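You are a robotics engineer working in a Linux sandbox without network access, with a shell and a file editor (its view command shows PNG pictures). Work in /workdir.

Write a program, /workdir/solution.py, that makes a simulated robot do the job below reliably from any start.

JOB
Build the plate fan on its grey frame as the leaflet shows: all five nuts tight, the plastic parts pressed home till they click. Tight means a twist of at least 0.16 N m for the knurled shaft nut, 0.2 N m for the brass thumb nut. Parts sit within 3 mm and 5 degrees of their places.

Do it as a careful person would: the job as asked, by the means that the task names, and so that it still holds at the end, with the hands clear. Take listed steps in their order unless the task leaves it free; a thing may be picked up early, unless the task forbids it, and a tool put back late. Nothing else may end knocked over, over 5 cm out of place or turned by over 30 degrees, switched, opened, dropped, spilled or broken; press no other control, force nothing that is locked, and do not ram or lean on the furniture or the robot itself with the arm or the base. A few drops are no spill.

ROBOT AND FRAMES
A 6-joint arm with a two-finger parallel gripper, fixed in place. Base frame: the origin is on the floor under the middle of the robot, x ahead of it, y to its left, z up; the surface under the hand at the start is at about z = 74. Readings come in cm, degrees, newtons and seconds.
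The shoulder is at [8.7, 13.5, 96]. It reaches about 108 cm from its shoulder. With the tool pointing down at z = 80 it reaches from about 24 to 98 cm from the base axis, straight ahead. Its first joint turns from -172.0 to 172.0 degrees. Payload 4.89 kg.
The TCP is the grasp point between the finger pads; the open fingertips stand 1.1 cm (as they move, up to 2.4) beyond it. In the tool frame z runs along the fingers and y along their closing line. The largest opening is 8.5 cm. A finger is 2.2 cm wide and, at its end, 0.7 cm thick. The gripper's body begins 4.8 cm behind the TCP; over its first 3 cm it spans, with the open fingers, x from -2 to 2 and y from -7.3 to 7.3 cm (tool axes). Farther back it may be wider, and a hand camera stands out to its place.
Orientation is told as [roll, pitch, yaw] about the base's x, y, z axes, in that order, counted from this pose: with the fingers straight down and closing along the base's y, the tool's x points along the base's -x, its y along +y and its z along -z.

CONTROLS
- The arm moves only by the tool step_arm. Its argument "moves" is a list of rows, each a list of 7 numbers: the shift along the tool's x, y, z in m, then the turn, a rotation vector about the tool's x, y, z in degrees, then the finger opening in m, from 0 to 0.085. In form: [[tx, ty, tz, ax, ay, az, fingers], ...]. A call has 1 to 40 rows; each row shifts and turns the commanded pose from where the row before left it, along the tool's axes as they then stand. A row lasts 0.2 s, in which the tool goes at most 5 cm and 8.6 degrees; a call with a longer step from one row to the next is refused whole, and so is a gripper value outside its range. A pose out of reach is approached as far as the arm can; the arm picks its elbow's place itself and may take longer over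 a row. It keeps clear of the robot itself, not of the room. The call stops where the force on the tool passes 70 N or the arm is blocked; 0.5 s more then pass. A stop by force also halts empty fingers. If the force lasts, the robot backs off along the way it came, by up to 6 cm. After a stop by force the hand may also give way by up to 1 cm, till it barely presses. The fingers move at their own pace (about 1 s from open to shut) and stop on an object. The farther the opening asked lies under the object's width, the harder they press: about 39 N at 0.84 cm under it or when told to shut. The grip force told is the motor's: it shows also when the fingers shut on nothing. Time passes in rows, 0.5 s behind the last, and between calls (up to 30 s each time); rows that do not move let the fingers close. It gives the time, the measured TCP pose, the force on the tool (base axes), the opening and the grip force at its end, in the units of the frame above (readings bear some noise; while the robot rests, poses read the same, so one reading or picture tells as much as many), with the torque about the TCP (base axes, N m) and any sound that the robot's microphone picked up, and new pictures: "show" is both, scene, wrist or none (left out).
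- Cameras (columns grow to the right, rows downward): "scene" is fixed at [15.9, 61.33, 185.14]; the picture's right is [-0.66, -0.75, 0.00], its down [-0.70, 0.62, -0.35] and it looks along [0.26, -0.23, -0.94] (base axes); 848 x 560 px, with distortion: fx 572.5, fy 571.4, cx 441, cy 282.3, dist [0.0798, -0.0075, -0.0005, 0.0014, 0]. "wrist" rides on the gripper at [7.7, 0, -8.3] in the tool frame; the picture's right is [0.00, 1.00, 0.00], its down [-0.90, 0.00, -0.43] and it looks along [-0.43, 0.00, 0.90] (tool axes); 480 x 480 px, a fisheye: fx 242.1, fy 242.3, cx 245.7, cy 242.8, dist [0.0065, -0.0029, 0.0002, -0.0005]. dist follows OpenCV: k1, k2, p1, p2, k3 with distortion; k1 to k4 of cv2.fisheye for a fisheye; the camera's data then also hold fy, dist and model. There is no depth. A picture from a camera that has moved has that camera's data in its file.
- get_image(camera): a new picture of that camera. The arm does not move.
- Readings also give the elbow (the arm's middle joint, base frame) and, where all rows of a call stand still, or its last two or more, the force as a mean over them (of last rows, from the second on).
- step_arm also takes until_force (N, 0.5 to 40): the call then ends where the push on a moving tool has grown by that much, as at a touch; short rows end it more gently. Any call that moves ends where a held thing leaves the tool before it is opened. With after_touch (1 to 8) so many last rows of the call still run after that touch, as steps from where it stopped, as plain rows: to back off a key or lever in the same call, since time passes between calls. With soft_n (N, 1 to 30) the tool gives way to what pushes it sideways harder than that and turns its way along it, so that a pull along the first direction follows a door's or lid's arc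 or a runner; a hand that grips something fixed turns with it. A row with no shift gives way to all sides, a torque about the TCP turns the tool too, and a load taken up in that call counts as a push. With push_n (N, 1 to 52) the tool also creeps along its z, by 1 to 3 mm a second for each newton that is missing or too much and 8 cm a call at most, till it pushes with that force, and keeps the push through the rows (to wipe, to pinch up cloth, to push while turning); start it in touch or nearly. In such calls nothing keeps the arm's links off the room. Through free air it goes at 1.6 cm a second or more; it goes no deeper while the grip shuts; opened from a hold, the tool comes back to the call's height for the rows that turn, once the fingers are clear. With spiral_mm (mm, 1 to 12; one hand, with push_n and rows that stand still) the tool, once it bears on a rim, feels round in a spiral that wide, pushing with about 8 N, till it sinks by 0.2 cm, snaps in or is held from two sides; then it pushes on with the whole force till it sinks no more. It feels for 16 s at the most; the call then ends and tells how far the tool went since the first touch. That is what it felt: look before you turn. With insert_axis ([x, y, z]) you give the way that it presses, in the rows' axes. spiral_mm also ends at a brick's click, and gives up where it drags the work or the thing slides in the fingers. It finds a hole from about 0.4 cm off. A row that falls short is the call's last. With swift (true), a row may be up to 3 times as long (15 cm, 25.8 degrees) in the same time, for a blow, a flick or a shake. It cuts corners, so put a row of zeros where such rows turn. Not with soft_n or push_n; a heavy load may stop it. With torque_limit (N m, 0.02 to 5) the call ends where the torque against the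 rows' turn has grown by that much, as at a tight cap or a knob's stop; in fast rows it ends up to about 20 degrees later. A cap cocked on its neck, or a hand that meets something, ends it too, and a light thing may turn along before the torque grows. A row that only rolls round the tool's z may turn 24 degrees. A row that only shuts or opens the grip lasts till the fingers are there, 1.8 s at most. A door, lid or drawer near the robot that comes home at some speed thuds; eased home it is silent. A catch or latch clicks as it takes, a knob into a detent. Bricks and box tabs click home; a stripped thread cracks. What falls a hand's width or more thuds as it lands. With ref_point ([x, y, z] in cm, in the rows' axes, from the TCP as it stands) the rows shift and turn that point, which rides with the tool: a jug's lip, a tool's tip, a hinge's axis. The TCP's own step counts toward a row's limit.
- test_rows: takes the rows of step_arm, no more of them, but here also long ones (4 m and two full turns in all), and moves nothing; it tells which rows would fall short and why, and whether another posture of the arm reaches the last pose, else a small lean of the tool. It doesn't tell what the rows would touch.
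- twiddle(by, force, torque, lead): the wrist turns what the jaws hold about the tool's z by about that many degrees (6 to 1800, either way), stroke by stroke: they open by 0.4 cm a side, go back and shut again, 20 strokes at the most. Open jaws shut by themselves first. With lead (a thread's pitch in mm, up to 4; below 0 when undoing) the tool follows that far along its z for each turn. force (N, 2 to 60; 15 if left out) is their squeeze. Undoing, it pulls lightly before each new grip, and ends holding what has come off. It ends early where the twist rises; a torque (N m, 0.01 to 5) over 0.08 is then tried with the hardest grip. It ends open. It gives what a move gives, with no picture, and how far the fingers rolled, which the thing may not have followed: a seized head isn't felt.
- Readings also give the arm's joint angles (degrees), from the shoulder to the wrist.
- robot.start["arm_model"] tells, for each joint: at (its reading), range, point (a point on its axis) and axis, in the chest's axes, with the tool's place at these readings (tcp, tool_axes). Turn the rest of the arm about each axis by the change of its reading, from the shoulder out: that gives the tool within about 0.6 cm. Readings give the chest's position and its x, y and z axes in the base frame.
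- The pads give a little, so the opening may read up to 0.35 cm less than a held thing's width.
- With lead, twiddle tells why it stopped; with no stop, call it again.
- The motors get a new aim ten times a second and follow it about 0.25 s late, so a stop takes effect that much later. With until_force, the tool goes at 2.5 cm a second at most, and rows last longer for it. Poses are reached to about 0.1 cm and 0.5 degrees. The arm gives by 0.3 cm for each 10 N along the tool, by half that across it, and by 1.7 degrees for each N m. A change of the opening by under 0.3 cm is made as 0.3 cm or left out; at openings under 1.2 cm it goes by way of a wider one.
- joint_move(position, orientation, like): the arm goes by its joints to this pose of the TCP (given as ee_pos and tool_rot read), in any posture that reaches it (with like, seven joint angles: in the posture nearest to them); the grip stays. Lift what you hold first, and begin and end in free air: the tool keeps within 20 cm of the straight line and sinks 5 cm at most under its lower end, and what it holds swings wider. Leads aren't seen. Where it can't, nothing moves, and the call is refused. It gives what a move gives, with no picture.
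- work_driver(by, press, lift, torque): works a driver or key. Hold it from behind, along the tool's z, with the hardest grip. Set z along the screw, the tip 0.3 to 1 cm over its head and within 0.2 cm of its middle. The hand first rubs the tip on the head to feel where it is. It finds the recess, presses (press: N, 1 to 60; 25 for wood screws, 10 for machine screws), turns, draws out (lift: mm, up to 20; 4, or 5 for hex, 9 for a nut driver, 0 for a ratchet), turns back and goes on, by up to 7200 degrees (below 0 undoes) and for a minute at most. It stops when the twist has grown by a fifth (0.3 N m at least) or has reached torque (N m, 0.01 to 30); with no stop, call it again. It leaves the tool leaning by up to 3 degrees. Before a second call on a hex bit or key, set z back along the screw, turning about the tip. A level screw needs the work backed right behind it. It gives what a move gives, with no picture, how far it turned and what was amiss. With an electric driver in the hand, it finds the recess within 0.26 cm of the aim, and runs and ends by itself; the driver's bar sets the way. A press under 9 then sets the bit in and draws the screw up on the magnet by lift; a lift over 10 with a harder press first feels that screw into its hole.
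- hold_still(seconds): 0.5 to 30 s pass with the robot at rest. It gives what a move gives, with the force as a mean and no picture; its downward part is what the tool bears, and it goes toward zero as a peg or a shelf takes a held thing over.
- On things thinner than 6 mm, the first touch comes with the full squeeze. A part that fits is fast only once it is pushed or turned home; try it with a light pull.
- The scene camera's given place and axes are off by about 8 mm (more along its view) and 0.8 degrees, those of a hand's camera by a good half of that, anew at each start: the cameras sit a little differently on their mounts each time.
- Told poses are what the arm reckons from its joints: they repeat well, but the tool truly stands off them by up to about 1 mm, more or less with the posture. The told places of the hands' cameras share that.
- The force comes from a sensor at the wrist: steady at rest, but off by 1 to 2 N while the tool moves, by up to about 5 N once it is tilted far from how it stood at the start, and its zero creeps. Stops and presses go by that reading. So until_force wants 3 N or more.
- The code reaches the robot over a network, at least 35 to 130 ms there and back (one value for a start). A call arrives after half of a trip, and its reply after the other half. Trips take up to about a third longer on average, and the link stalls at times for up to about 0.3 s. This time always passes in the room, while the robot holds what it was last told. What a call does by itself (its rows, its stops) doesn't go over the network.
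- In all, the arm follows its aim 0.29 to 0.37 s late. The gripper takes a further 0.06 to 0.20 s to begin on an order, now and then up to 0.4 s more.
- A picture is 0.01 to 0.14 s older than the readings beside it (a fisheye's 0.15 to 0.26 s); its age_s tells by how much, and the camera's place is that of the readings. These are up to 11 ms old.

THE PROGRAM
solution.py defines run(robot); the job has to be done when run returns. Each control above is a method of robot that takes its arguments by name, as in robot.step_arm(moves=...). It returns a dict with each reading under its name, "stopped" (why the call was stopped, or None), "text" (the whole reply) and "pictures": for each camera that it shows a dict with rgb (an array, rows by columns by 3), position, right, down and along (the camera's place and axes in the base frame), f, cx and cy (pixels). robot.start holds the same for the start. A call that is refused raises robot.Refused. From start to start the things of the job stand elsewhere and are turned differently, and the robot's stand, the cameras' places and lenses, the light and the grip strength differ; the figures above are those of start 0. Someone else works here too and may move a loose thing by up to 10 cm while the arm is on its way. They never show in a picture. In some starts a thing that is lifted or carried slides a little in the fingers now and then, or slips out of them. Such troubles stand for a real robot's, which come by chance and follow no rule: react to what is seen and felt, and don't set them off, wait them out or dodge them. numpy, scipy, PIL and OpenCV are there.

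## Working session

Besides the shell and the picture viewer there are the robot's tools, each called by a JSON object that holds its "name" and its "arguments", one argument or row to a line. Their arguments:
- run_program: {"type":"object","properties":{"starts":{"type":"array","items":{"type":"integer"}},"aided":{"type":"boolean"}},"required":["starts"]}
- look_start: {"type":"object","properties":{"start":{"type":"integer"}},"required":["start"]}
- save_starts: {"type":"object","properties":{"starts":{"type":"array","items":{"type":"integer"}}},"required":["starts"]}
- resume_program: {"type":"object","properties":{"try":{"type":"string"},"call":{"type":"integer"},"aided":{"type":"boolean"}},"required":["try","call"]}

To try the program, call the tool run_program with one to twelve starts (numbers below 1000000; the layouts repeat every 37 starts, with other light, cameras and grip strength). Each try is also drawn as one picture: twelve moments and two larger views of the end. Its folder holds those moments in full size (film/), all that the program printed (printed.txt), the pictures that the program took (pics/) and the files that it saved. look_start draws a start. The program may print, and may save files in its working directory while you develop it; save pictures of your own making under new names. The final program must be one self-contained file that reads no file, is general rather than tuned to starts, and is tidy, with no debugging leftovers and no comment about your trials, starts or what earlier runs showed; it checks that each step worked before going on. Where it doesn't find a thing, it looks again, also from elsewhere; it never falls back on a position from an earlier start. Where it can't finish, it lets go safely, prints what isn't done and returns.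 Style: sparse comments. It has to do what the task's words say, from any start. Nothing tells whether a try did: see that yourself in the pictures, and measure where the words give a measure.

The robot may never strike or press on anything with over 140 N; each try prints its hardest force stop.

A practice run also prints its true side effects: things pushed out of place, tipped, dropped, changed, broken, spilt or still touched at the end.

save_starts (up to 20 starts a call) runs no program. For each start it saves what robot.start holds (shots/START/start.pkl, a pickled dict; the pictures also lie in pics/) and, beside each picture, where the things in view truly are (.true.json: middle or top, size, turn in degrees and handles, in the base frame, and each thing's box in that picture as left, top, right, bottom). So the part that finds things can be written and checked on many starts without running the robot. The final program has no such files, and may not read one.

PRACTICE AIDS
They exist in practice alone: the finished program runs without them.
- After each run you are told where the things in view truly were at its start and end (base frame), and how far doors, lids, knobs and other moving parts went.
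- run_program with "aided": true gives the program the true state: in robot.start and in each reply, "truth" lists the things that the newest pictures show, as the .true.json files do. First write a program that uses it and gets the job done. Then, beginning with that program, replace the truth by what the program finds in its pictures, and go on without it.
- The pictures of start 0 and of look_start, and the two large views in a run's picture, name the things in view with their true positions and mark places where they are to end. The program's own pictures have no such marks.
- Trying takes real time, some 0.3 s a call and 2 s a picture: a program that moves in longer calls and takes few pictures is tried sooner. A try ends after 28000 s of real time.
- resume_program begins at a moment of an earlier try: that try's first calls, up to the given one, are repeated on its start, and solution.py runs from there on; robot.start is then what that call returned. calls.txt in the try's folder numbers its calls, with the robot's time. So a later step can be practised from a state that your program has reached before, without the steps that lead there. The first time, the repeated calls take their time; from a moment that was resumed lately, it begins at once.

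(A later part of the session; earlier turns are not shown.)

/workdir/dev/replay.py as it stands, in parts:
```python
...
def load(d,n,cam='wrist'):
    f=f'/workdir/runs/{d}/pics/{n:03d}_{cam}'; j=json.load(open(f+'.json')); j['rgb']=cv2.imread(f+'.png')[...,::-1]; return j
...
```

View /tmp/end.png

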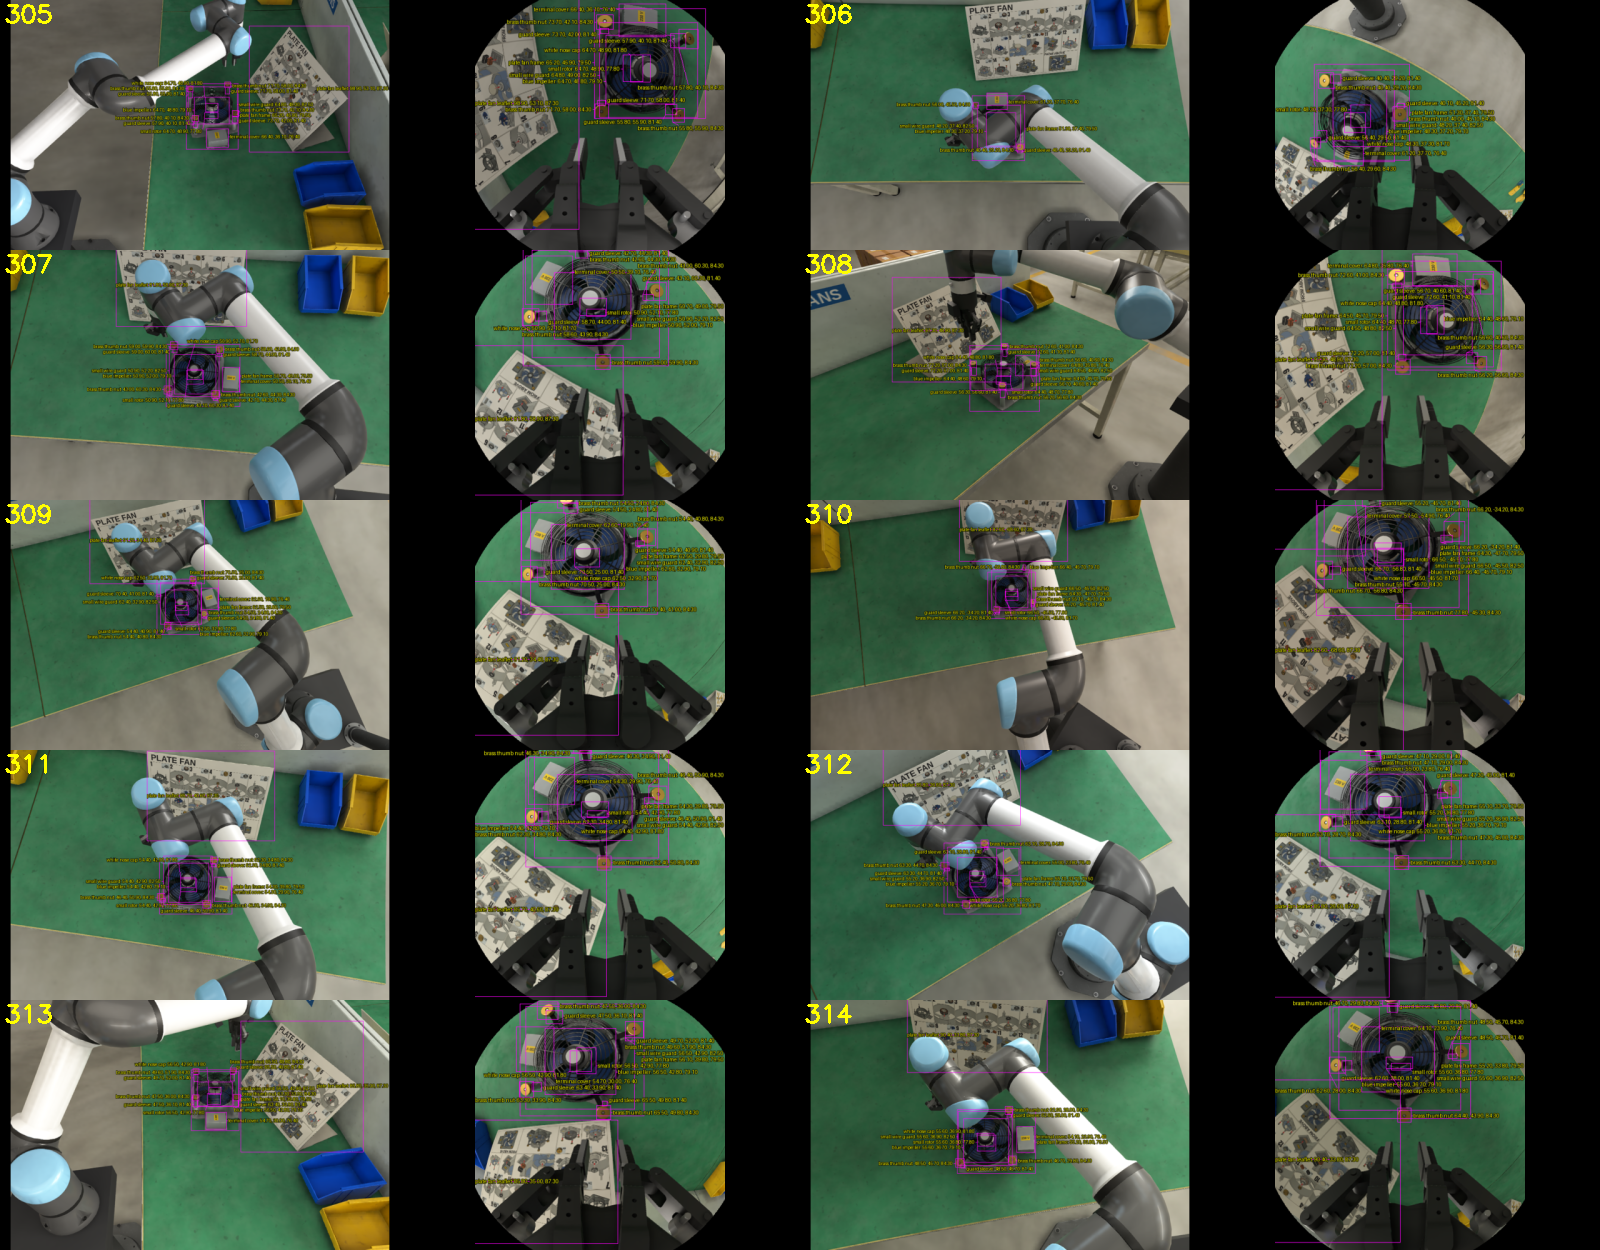

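```bash
cd /workdir; python3 - <<'E'
import glob,json,cv2,numpy as np
rows=[]
for d in ('runs/044_start309','runs/044_start311'):
    ns=sorted(int(f.split('/')[-1].split('_')[0]) for f in glob.glob(d+'/pics/*_wrist.json'))
    z=[json.load(open(f'{d}/pics/{n:03d}_wrist.json'))['position'][2] for n in ns]
    starts=[];run=0
    for i,h in enumerate(z+[0]):
        if abs(h-104)<0.45: run+=1
        else:
            if run>=4: starts.append((i-run,run))
            run=0
    # planned bursts follow a look from 24.5 cm; the others are recoveries
    extra=[(i,r) for i,r in starts if abs(z[i-1]-98.5)>0.5 or r>6]
    print(d,[(ns[i],r) for i,r in extra])
    keep=[e for k,e in enumerate(extra) if k==0 or e[0]-extra[k-1][0]>25][:3]
    for i,r in keep:
        T=[]
        for k in range(i-3,i+3):
            im=cv2.resize(cv2.imread(f'{d}/pics/{ns[k]:03d}_wrist.png'),(266,266),interpolation=cv2.INTER_AREA); cv2.putText(im,f'{d[-3:]}/{ns[k]}',(2,16),0,.55,(0,255,255),2); T.append(im)
        rows.append(np.hstack(T))
cv2.imwrite('/tmp/s.png',np.vstack(rows))
E
```

```text
runs/044_start309 [(449, 5), (478, 5), (505, 5), (531, 5), (561, 5), (585, 5), (610, 5), (638, 5), (663, 5), (687, 5), (715, 5), (739, 5), (767, 5), (790, 5), (833, 5), (862, 5), (1079, 5)]
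runs/044_start311 [(162, 5), (577, 5)]
```

View /tmp/s.png

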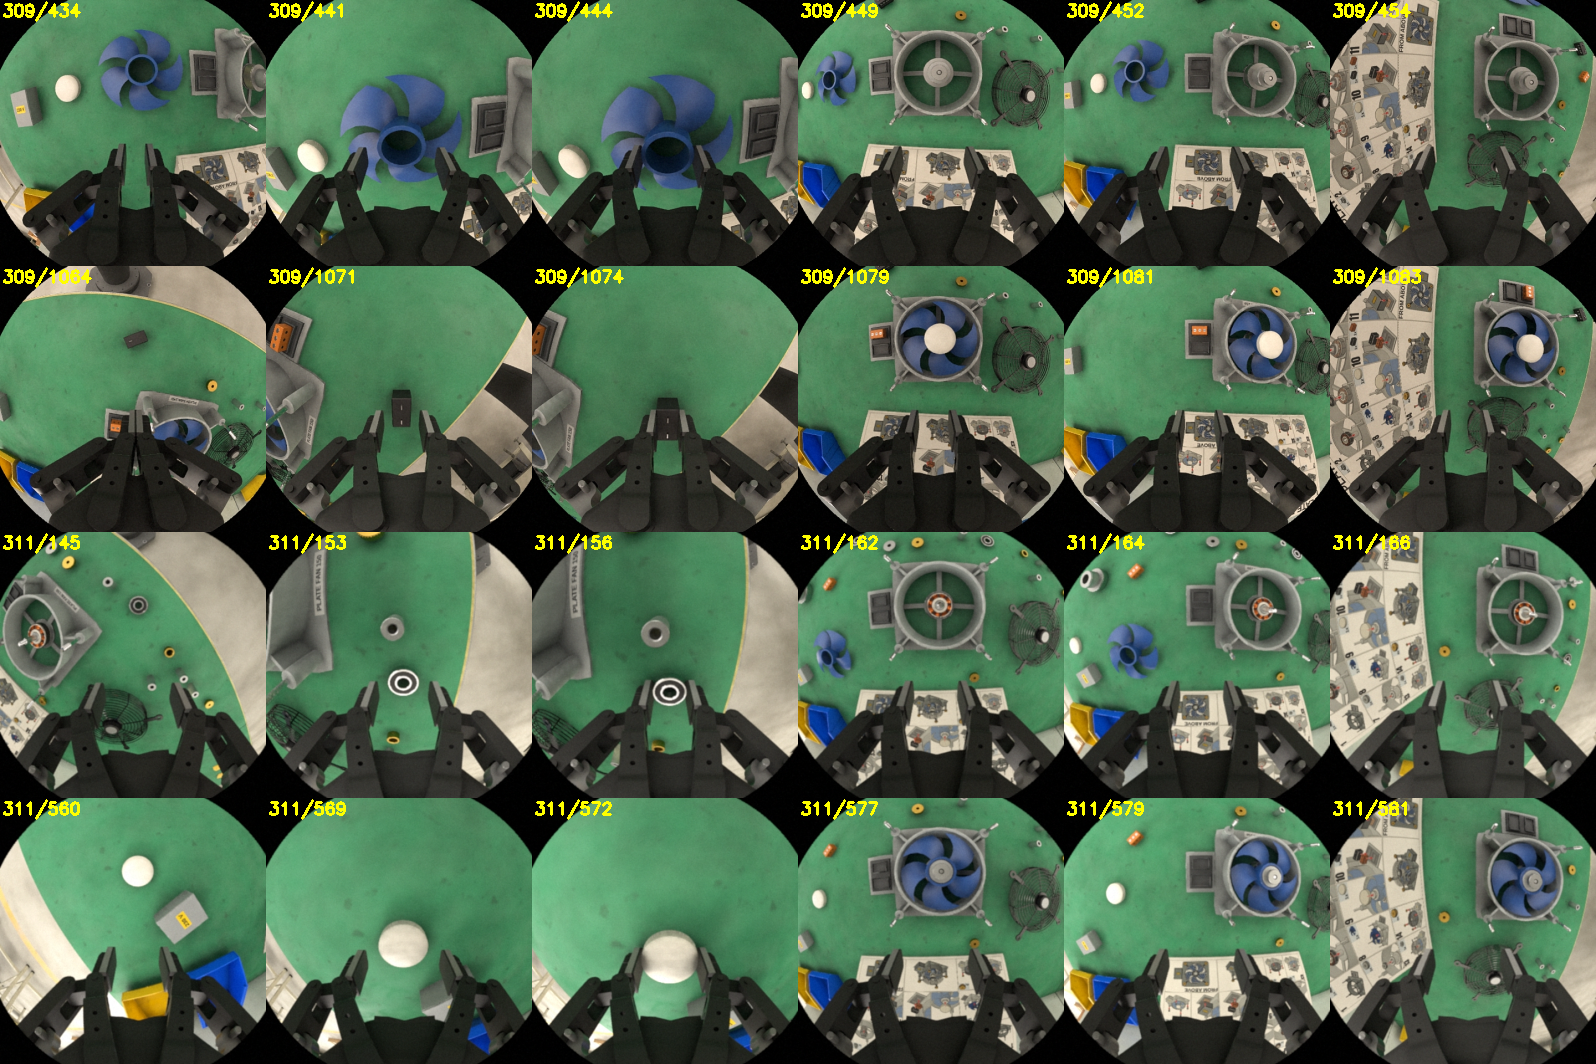

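```bash
cd /workdir; python3 - <<'E'
import glob,json,cv2,numpy as np
d='runs/044_start309'
ns=sorted(int(f.split('/')[-1].split('_')[0]) for f in glob.glob(d+'/pics/*_wrist.json'))
P={n:json.load(open(f'{d}/pics/{n:03d}_wrist.json'))['position'] for n in ns}
sel=[n for n in ns if 449<=n<=900 and (abs(P[n][2]-104)>0.45 or n in (449,478,505,531,790,833,862))]
print([(n,[round(x) for x in P[n]]) for n in sel if abs(P[n][2]-104)>0.45])
sel=sel[:14]+sel[-10:]
T=[]
for n in sel:
    im=cv2.resize(cv2.imread(f'{d}/pics/{n:03d}_wrist.png'),(266,266),interpolation=cv2.INTER_AREA); cv2.putText(im,str(n),(2,16),0,.55,(0,255,255),2); T.append(im)
while len(T)%6: T.append(T[0]*0)
cv2.imwrite('/tmp/s.png',np.vstack([np.hstack(T[i:i+6]) for i in range(0,len(T),6)]))
E
sed -n '/^def find_hub/,/^def hub_grasps/p' solution.py
```

```text
[(463, [78, -5, 106]), (490, [79, -5, 105]), (517, [78, -5, 105]), (544, [78, -5, 105]), (574, [79, -5, 105]), (597, [78, -5, 105]), (624, [79, -5, 105]), (651, [79, -5, 105]), (675, [78, -5, 105]), (700, [78, -5, 106]), (727, [79, -5, 106]), (753, [79, -5, 105]), (779, [79, -5, 105]), (802, [79, -5, 105]), (812, [62, 33, 99]), (815, [62, 7, 98]), (825, [52, 8, 88]), (828, [52, 8, 87]), (845, [74, 5, 105]), (856, [61, 7, 86]), (875, [74, 5, 106]), (885, [61, 21, 89]), (898, [62, 33, 99]), (900, [62, 28, 98])]
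def find_hub(kind, before, after):
    """The middle of the hub's top and the axis of an impeller or guard that has come to lean on the frame."""
    level = np.multiply.outer((1.1, 1.5) if kind is GUARD else (2.12, 2.58), [(*heading(a), 0.0) for a in range(0, 360, 15)])

    def axes(lean):
        return Rotation.from_rotvec([*lean, 0.0]).as_matrix().T

    def misfit(state, votes):
        return -np.trace(votes(state[:3] + level @ axes(state[3:])).mean(1)) / 2

    def earlier(points):
        return votes_before(placed(local(points, frame), before[0][1]))

    votes, votes_before, frame = hub_votes(kind, after), hub_votes(kind, before), after[0][1]
    grids = (lattice(frame, 26, 0.25) + height * UP for height in np.arange(0, 17, 0.25))
    space = np.moveaxis([votes(grid) - np.maximum(earlier(grid), 0) for grid in grids], (0, 3), (3, 0)).copy()
    grid = lattice(frame, 26, 0.25)
    starts = []
    for lean in (0.2 * np.subtract(cell, 4) for cell in np.ndindex(9, 9) if apart(cell, (4, 4)) < 4.3):
        score = sum(layer[11 + i:i - 12, 11 + j:j - 12, 11 + k:k - 12:2] for layer, circle in zip(space, level @ axes(lean))
                    for i, j, k in np.round(circle / 0.25).astype(int))
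        i, j, k = np.unravel_index(score.argmax(), score.shape)
        starts.append((score.max(), [*grid[i + 11, j + 11] + (2 * k + 11) * 0.25 * UP, *lean]))
    fits = [minimize(misfit, start, (votes,), "Nelder-Mead", options={"initial_simplex": start + 0.2 * np.eye(6, 5)})
            for _, start in sorted(starts)[-6:]]
    gains = [min(misfit(fit.x, earlier), 0.0) - fit.fun for fit in fits]
    best = fits[np.argmax(gains)]
    if max(gains) < 0.55 or beyond_frame(local(best.x[:3], frame)) > kind.bulk:
        return None
    return best.x[:3], axes(best.x[3:])[2]


class Ground:
    """Where a view shows the mat, and the bench: the mat with the things that lie on it."""
    STEP = 0.3

    def __init__(self, view, centre, half):
        x, y, rgb, seen = view.plan(centre, half, 0.0, self.STEP)
        self.eye, self.corner = view.pos, np.array([x[0, 0], y[0, 0]])
        self.mat = (foreign(cv2.blur(rgb, (2, 2))) < 0.5) & seen
        self.bench = binary_fill_holes(self.mat)

    def islands(self):
        _, _, stats, middles = cv2.connectedComponentsWithStats(np.uint8(self.bench & ~self.mat))
        area = stats[1:, cv2.CC_STAT_AREA] * self.STEP ** 2
        return list(self.corner + self.STEP * middles[1:, ::-1][(area > 0.9) & (area < 400)])

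    def behind(self, layer, points):
        """Whether the layer (mat or bench) is seen through each point, so that nothing else stands there."""
        drop = np.maximum(self.eye[2] - points[..., 2:], 1e-3)
        feet = self.eye[:2] + (points[..., :2] - self.eye[:2]) * (self.eye[2] - BENCH) / drop
        cells = np.clip((feet - self.corner) / self.STEP + 1.5, 0, len(layer) + 1).astype(int)
        return np.pad(layer, 1)[cells[..., 0], cells[..., 1]]


@dataclass
class Grasp:
    pos: np.ndarray
    yaw: float
    tilt: float
    width: float
    play: float = 1.6
    cost: float = 0.0

    @classmethod
    def over(cls, xy, tips, yaw, tilt, width, play=1.6, cost=0.0):
        """With the fingertips' lowest edge at this height."""
        fingers = attitude(yaw, tilt)[:, 2]
        middle = at(xy, tips + 1.1 * abs(heading(tilt)[1])) + fingers * (1, 1, 0)
        return cls(middle - tip_length(width) * fingers, yaw, tilt, width, play, cost)

    @property
    def pose(self):
        return self.pos, self.yaw, self.tilt

    @property
    def gap(self):
        return min(8.5, self.width + self.play)

    def like(self, other):
        turn, lean = wrap(self.yaw - other.yaw, 180), abs(self.tilt) - abs(other.tilt)
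        return apart(self.pos, other.pos) < 3 and abs(turn) < 25 and abs(lean) < 5


def grasps_of(kind, pose, foot, tilts=(0,), play=1.6):
    """Grasps of a standing part; the upright hand takes it the narrow way, and squarely."""
    return [Grasp.over(pose, foot + kind.tips, pose[2] + turn, tilt, width, play,
                       cost=90 + tilt + 3 * skew + 5 * width if tilt else 0.0)
            for tilt in tilts for turn, width, skew in kind.sides()
            if (width + skew / 10 < 8 if tilt else width < kind.width + 0.1 and not skew)]


def pinches(section, tips):
    """Grasps across the section of a fallen part; the narrow way, upright and in the middle is best."""
    grasps = []
    for yaw in range(0, 360, 10):
        turned = section @ spin(yaw)
        middle, width = (turned.min(0) + turned.max(0)) / 2, np.ptp(turned[:, 1]) + 0.1
        grasps += [Grasp.over(spin(yaw) @ (middle + (shift, 0, 0)), tips, yaw, tilt, width, play=1.0,
                              cost=25 * width + tilt ** 2 / 10 + 25 * abs(shift))
                   for tilt in (0, 10, -10, 22, -22, 35, -35) for shift in (0, 0.4, -0.4, 0.8, -0.8) if width < 7.7]
    return grasps


def hub_grasps(kind, top, axis):
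```

View /tmp/s.png

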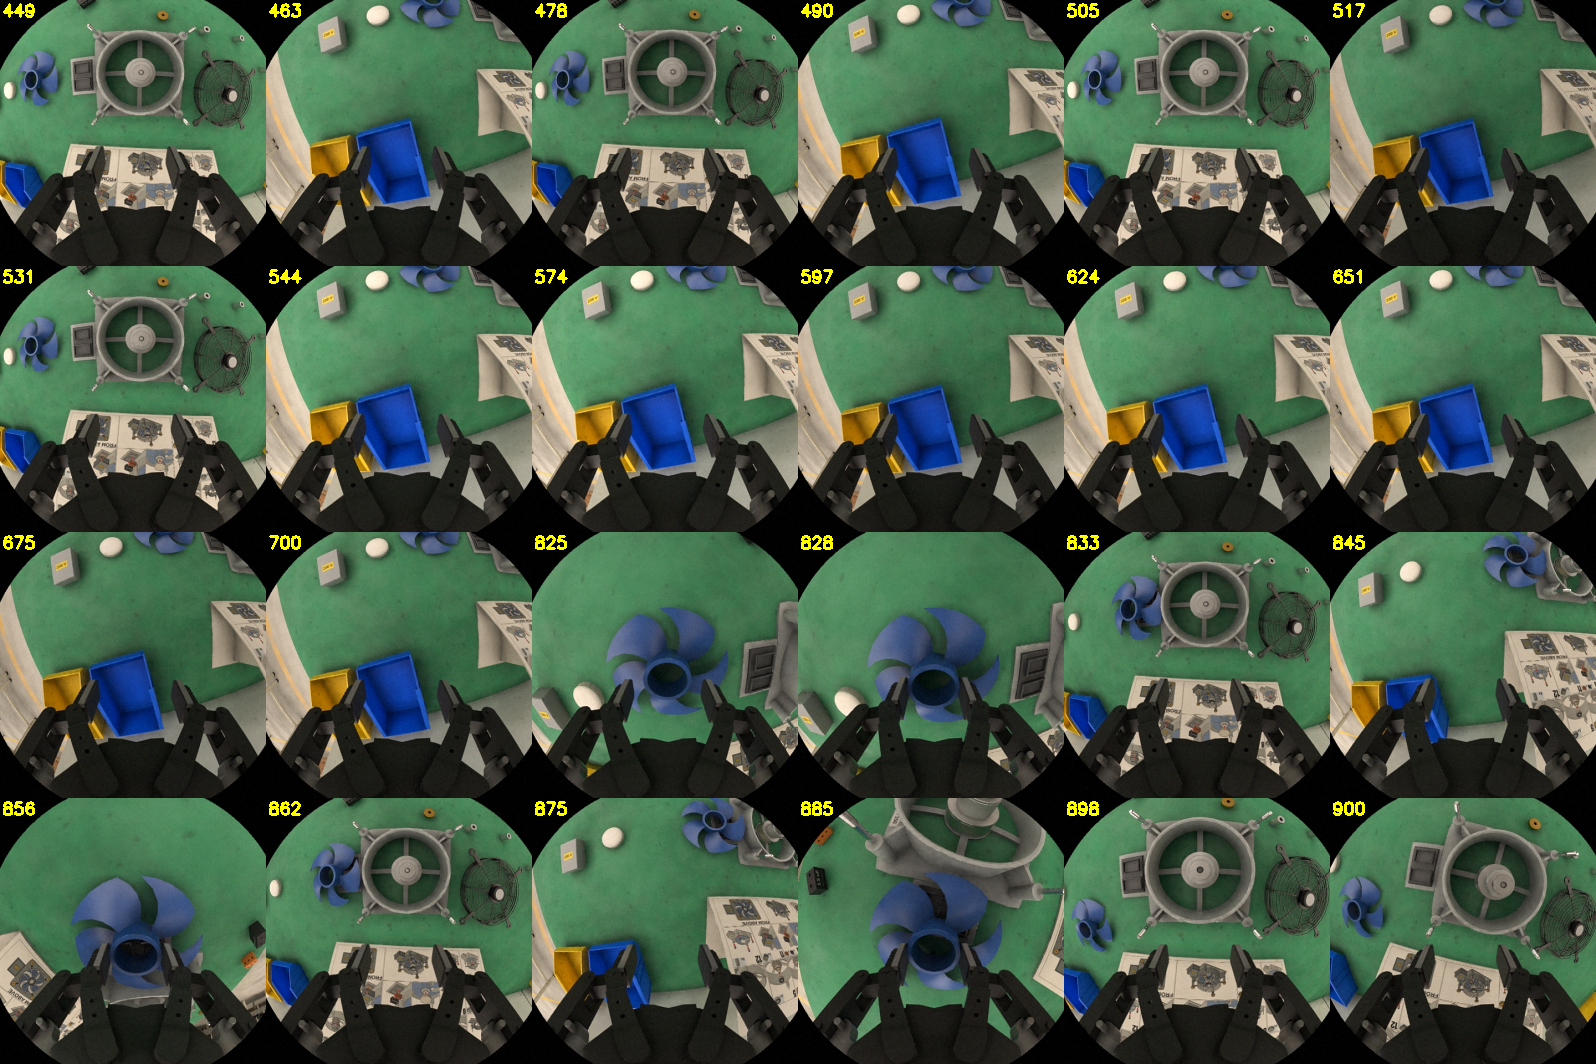

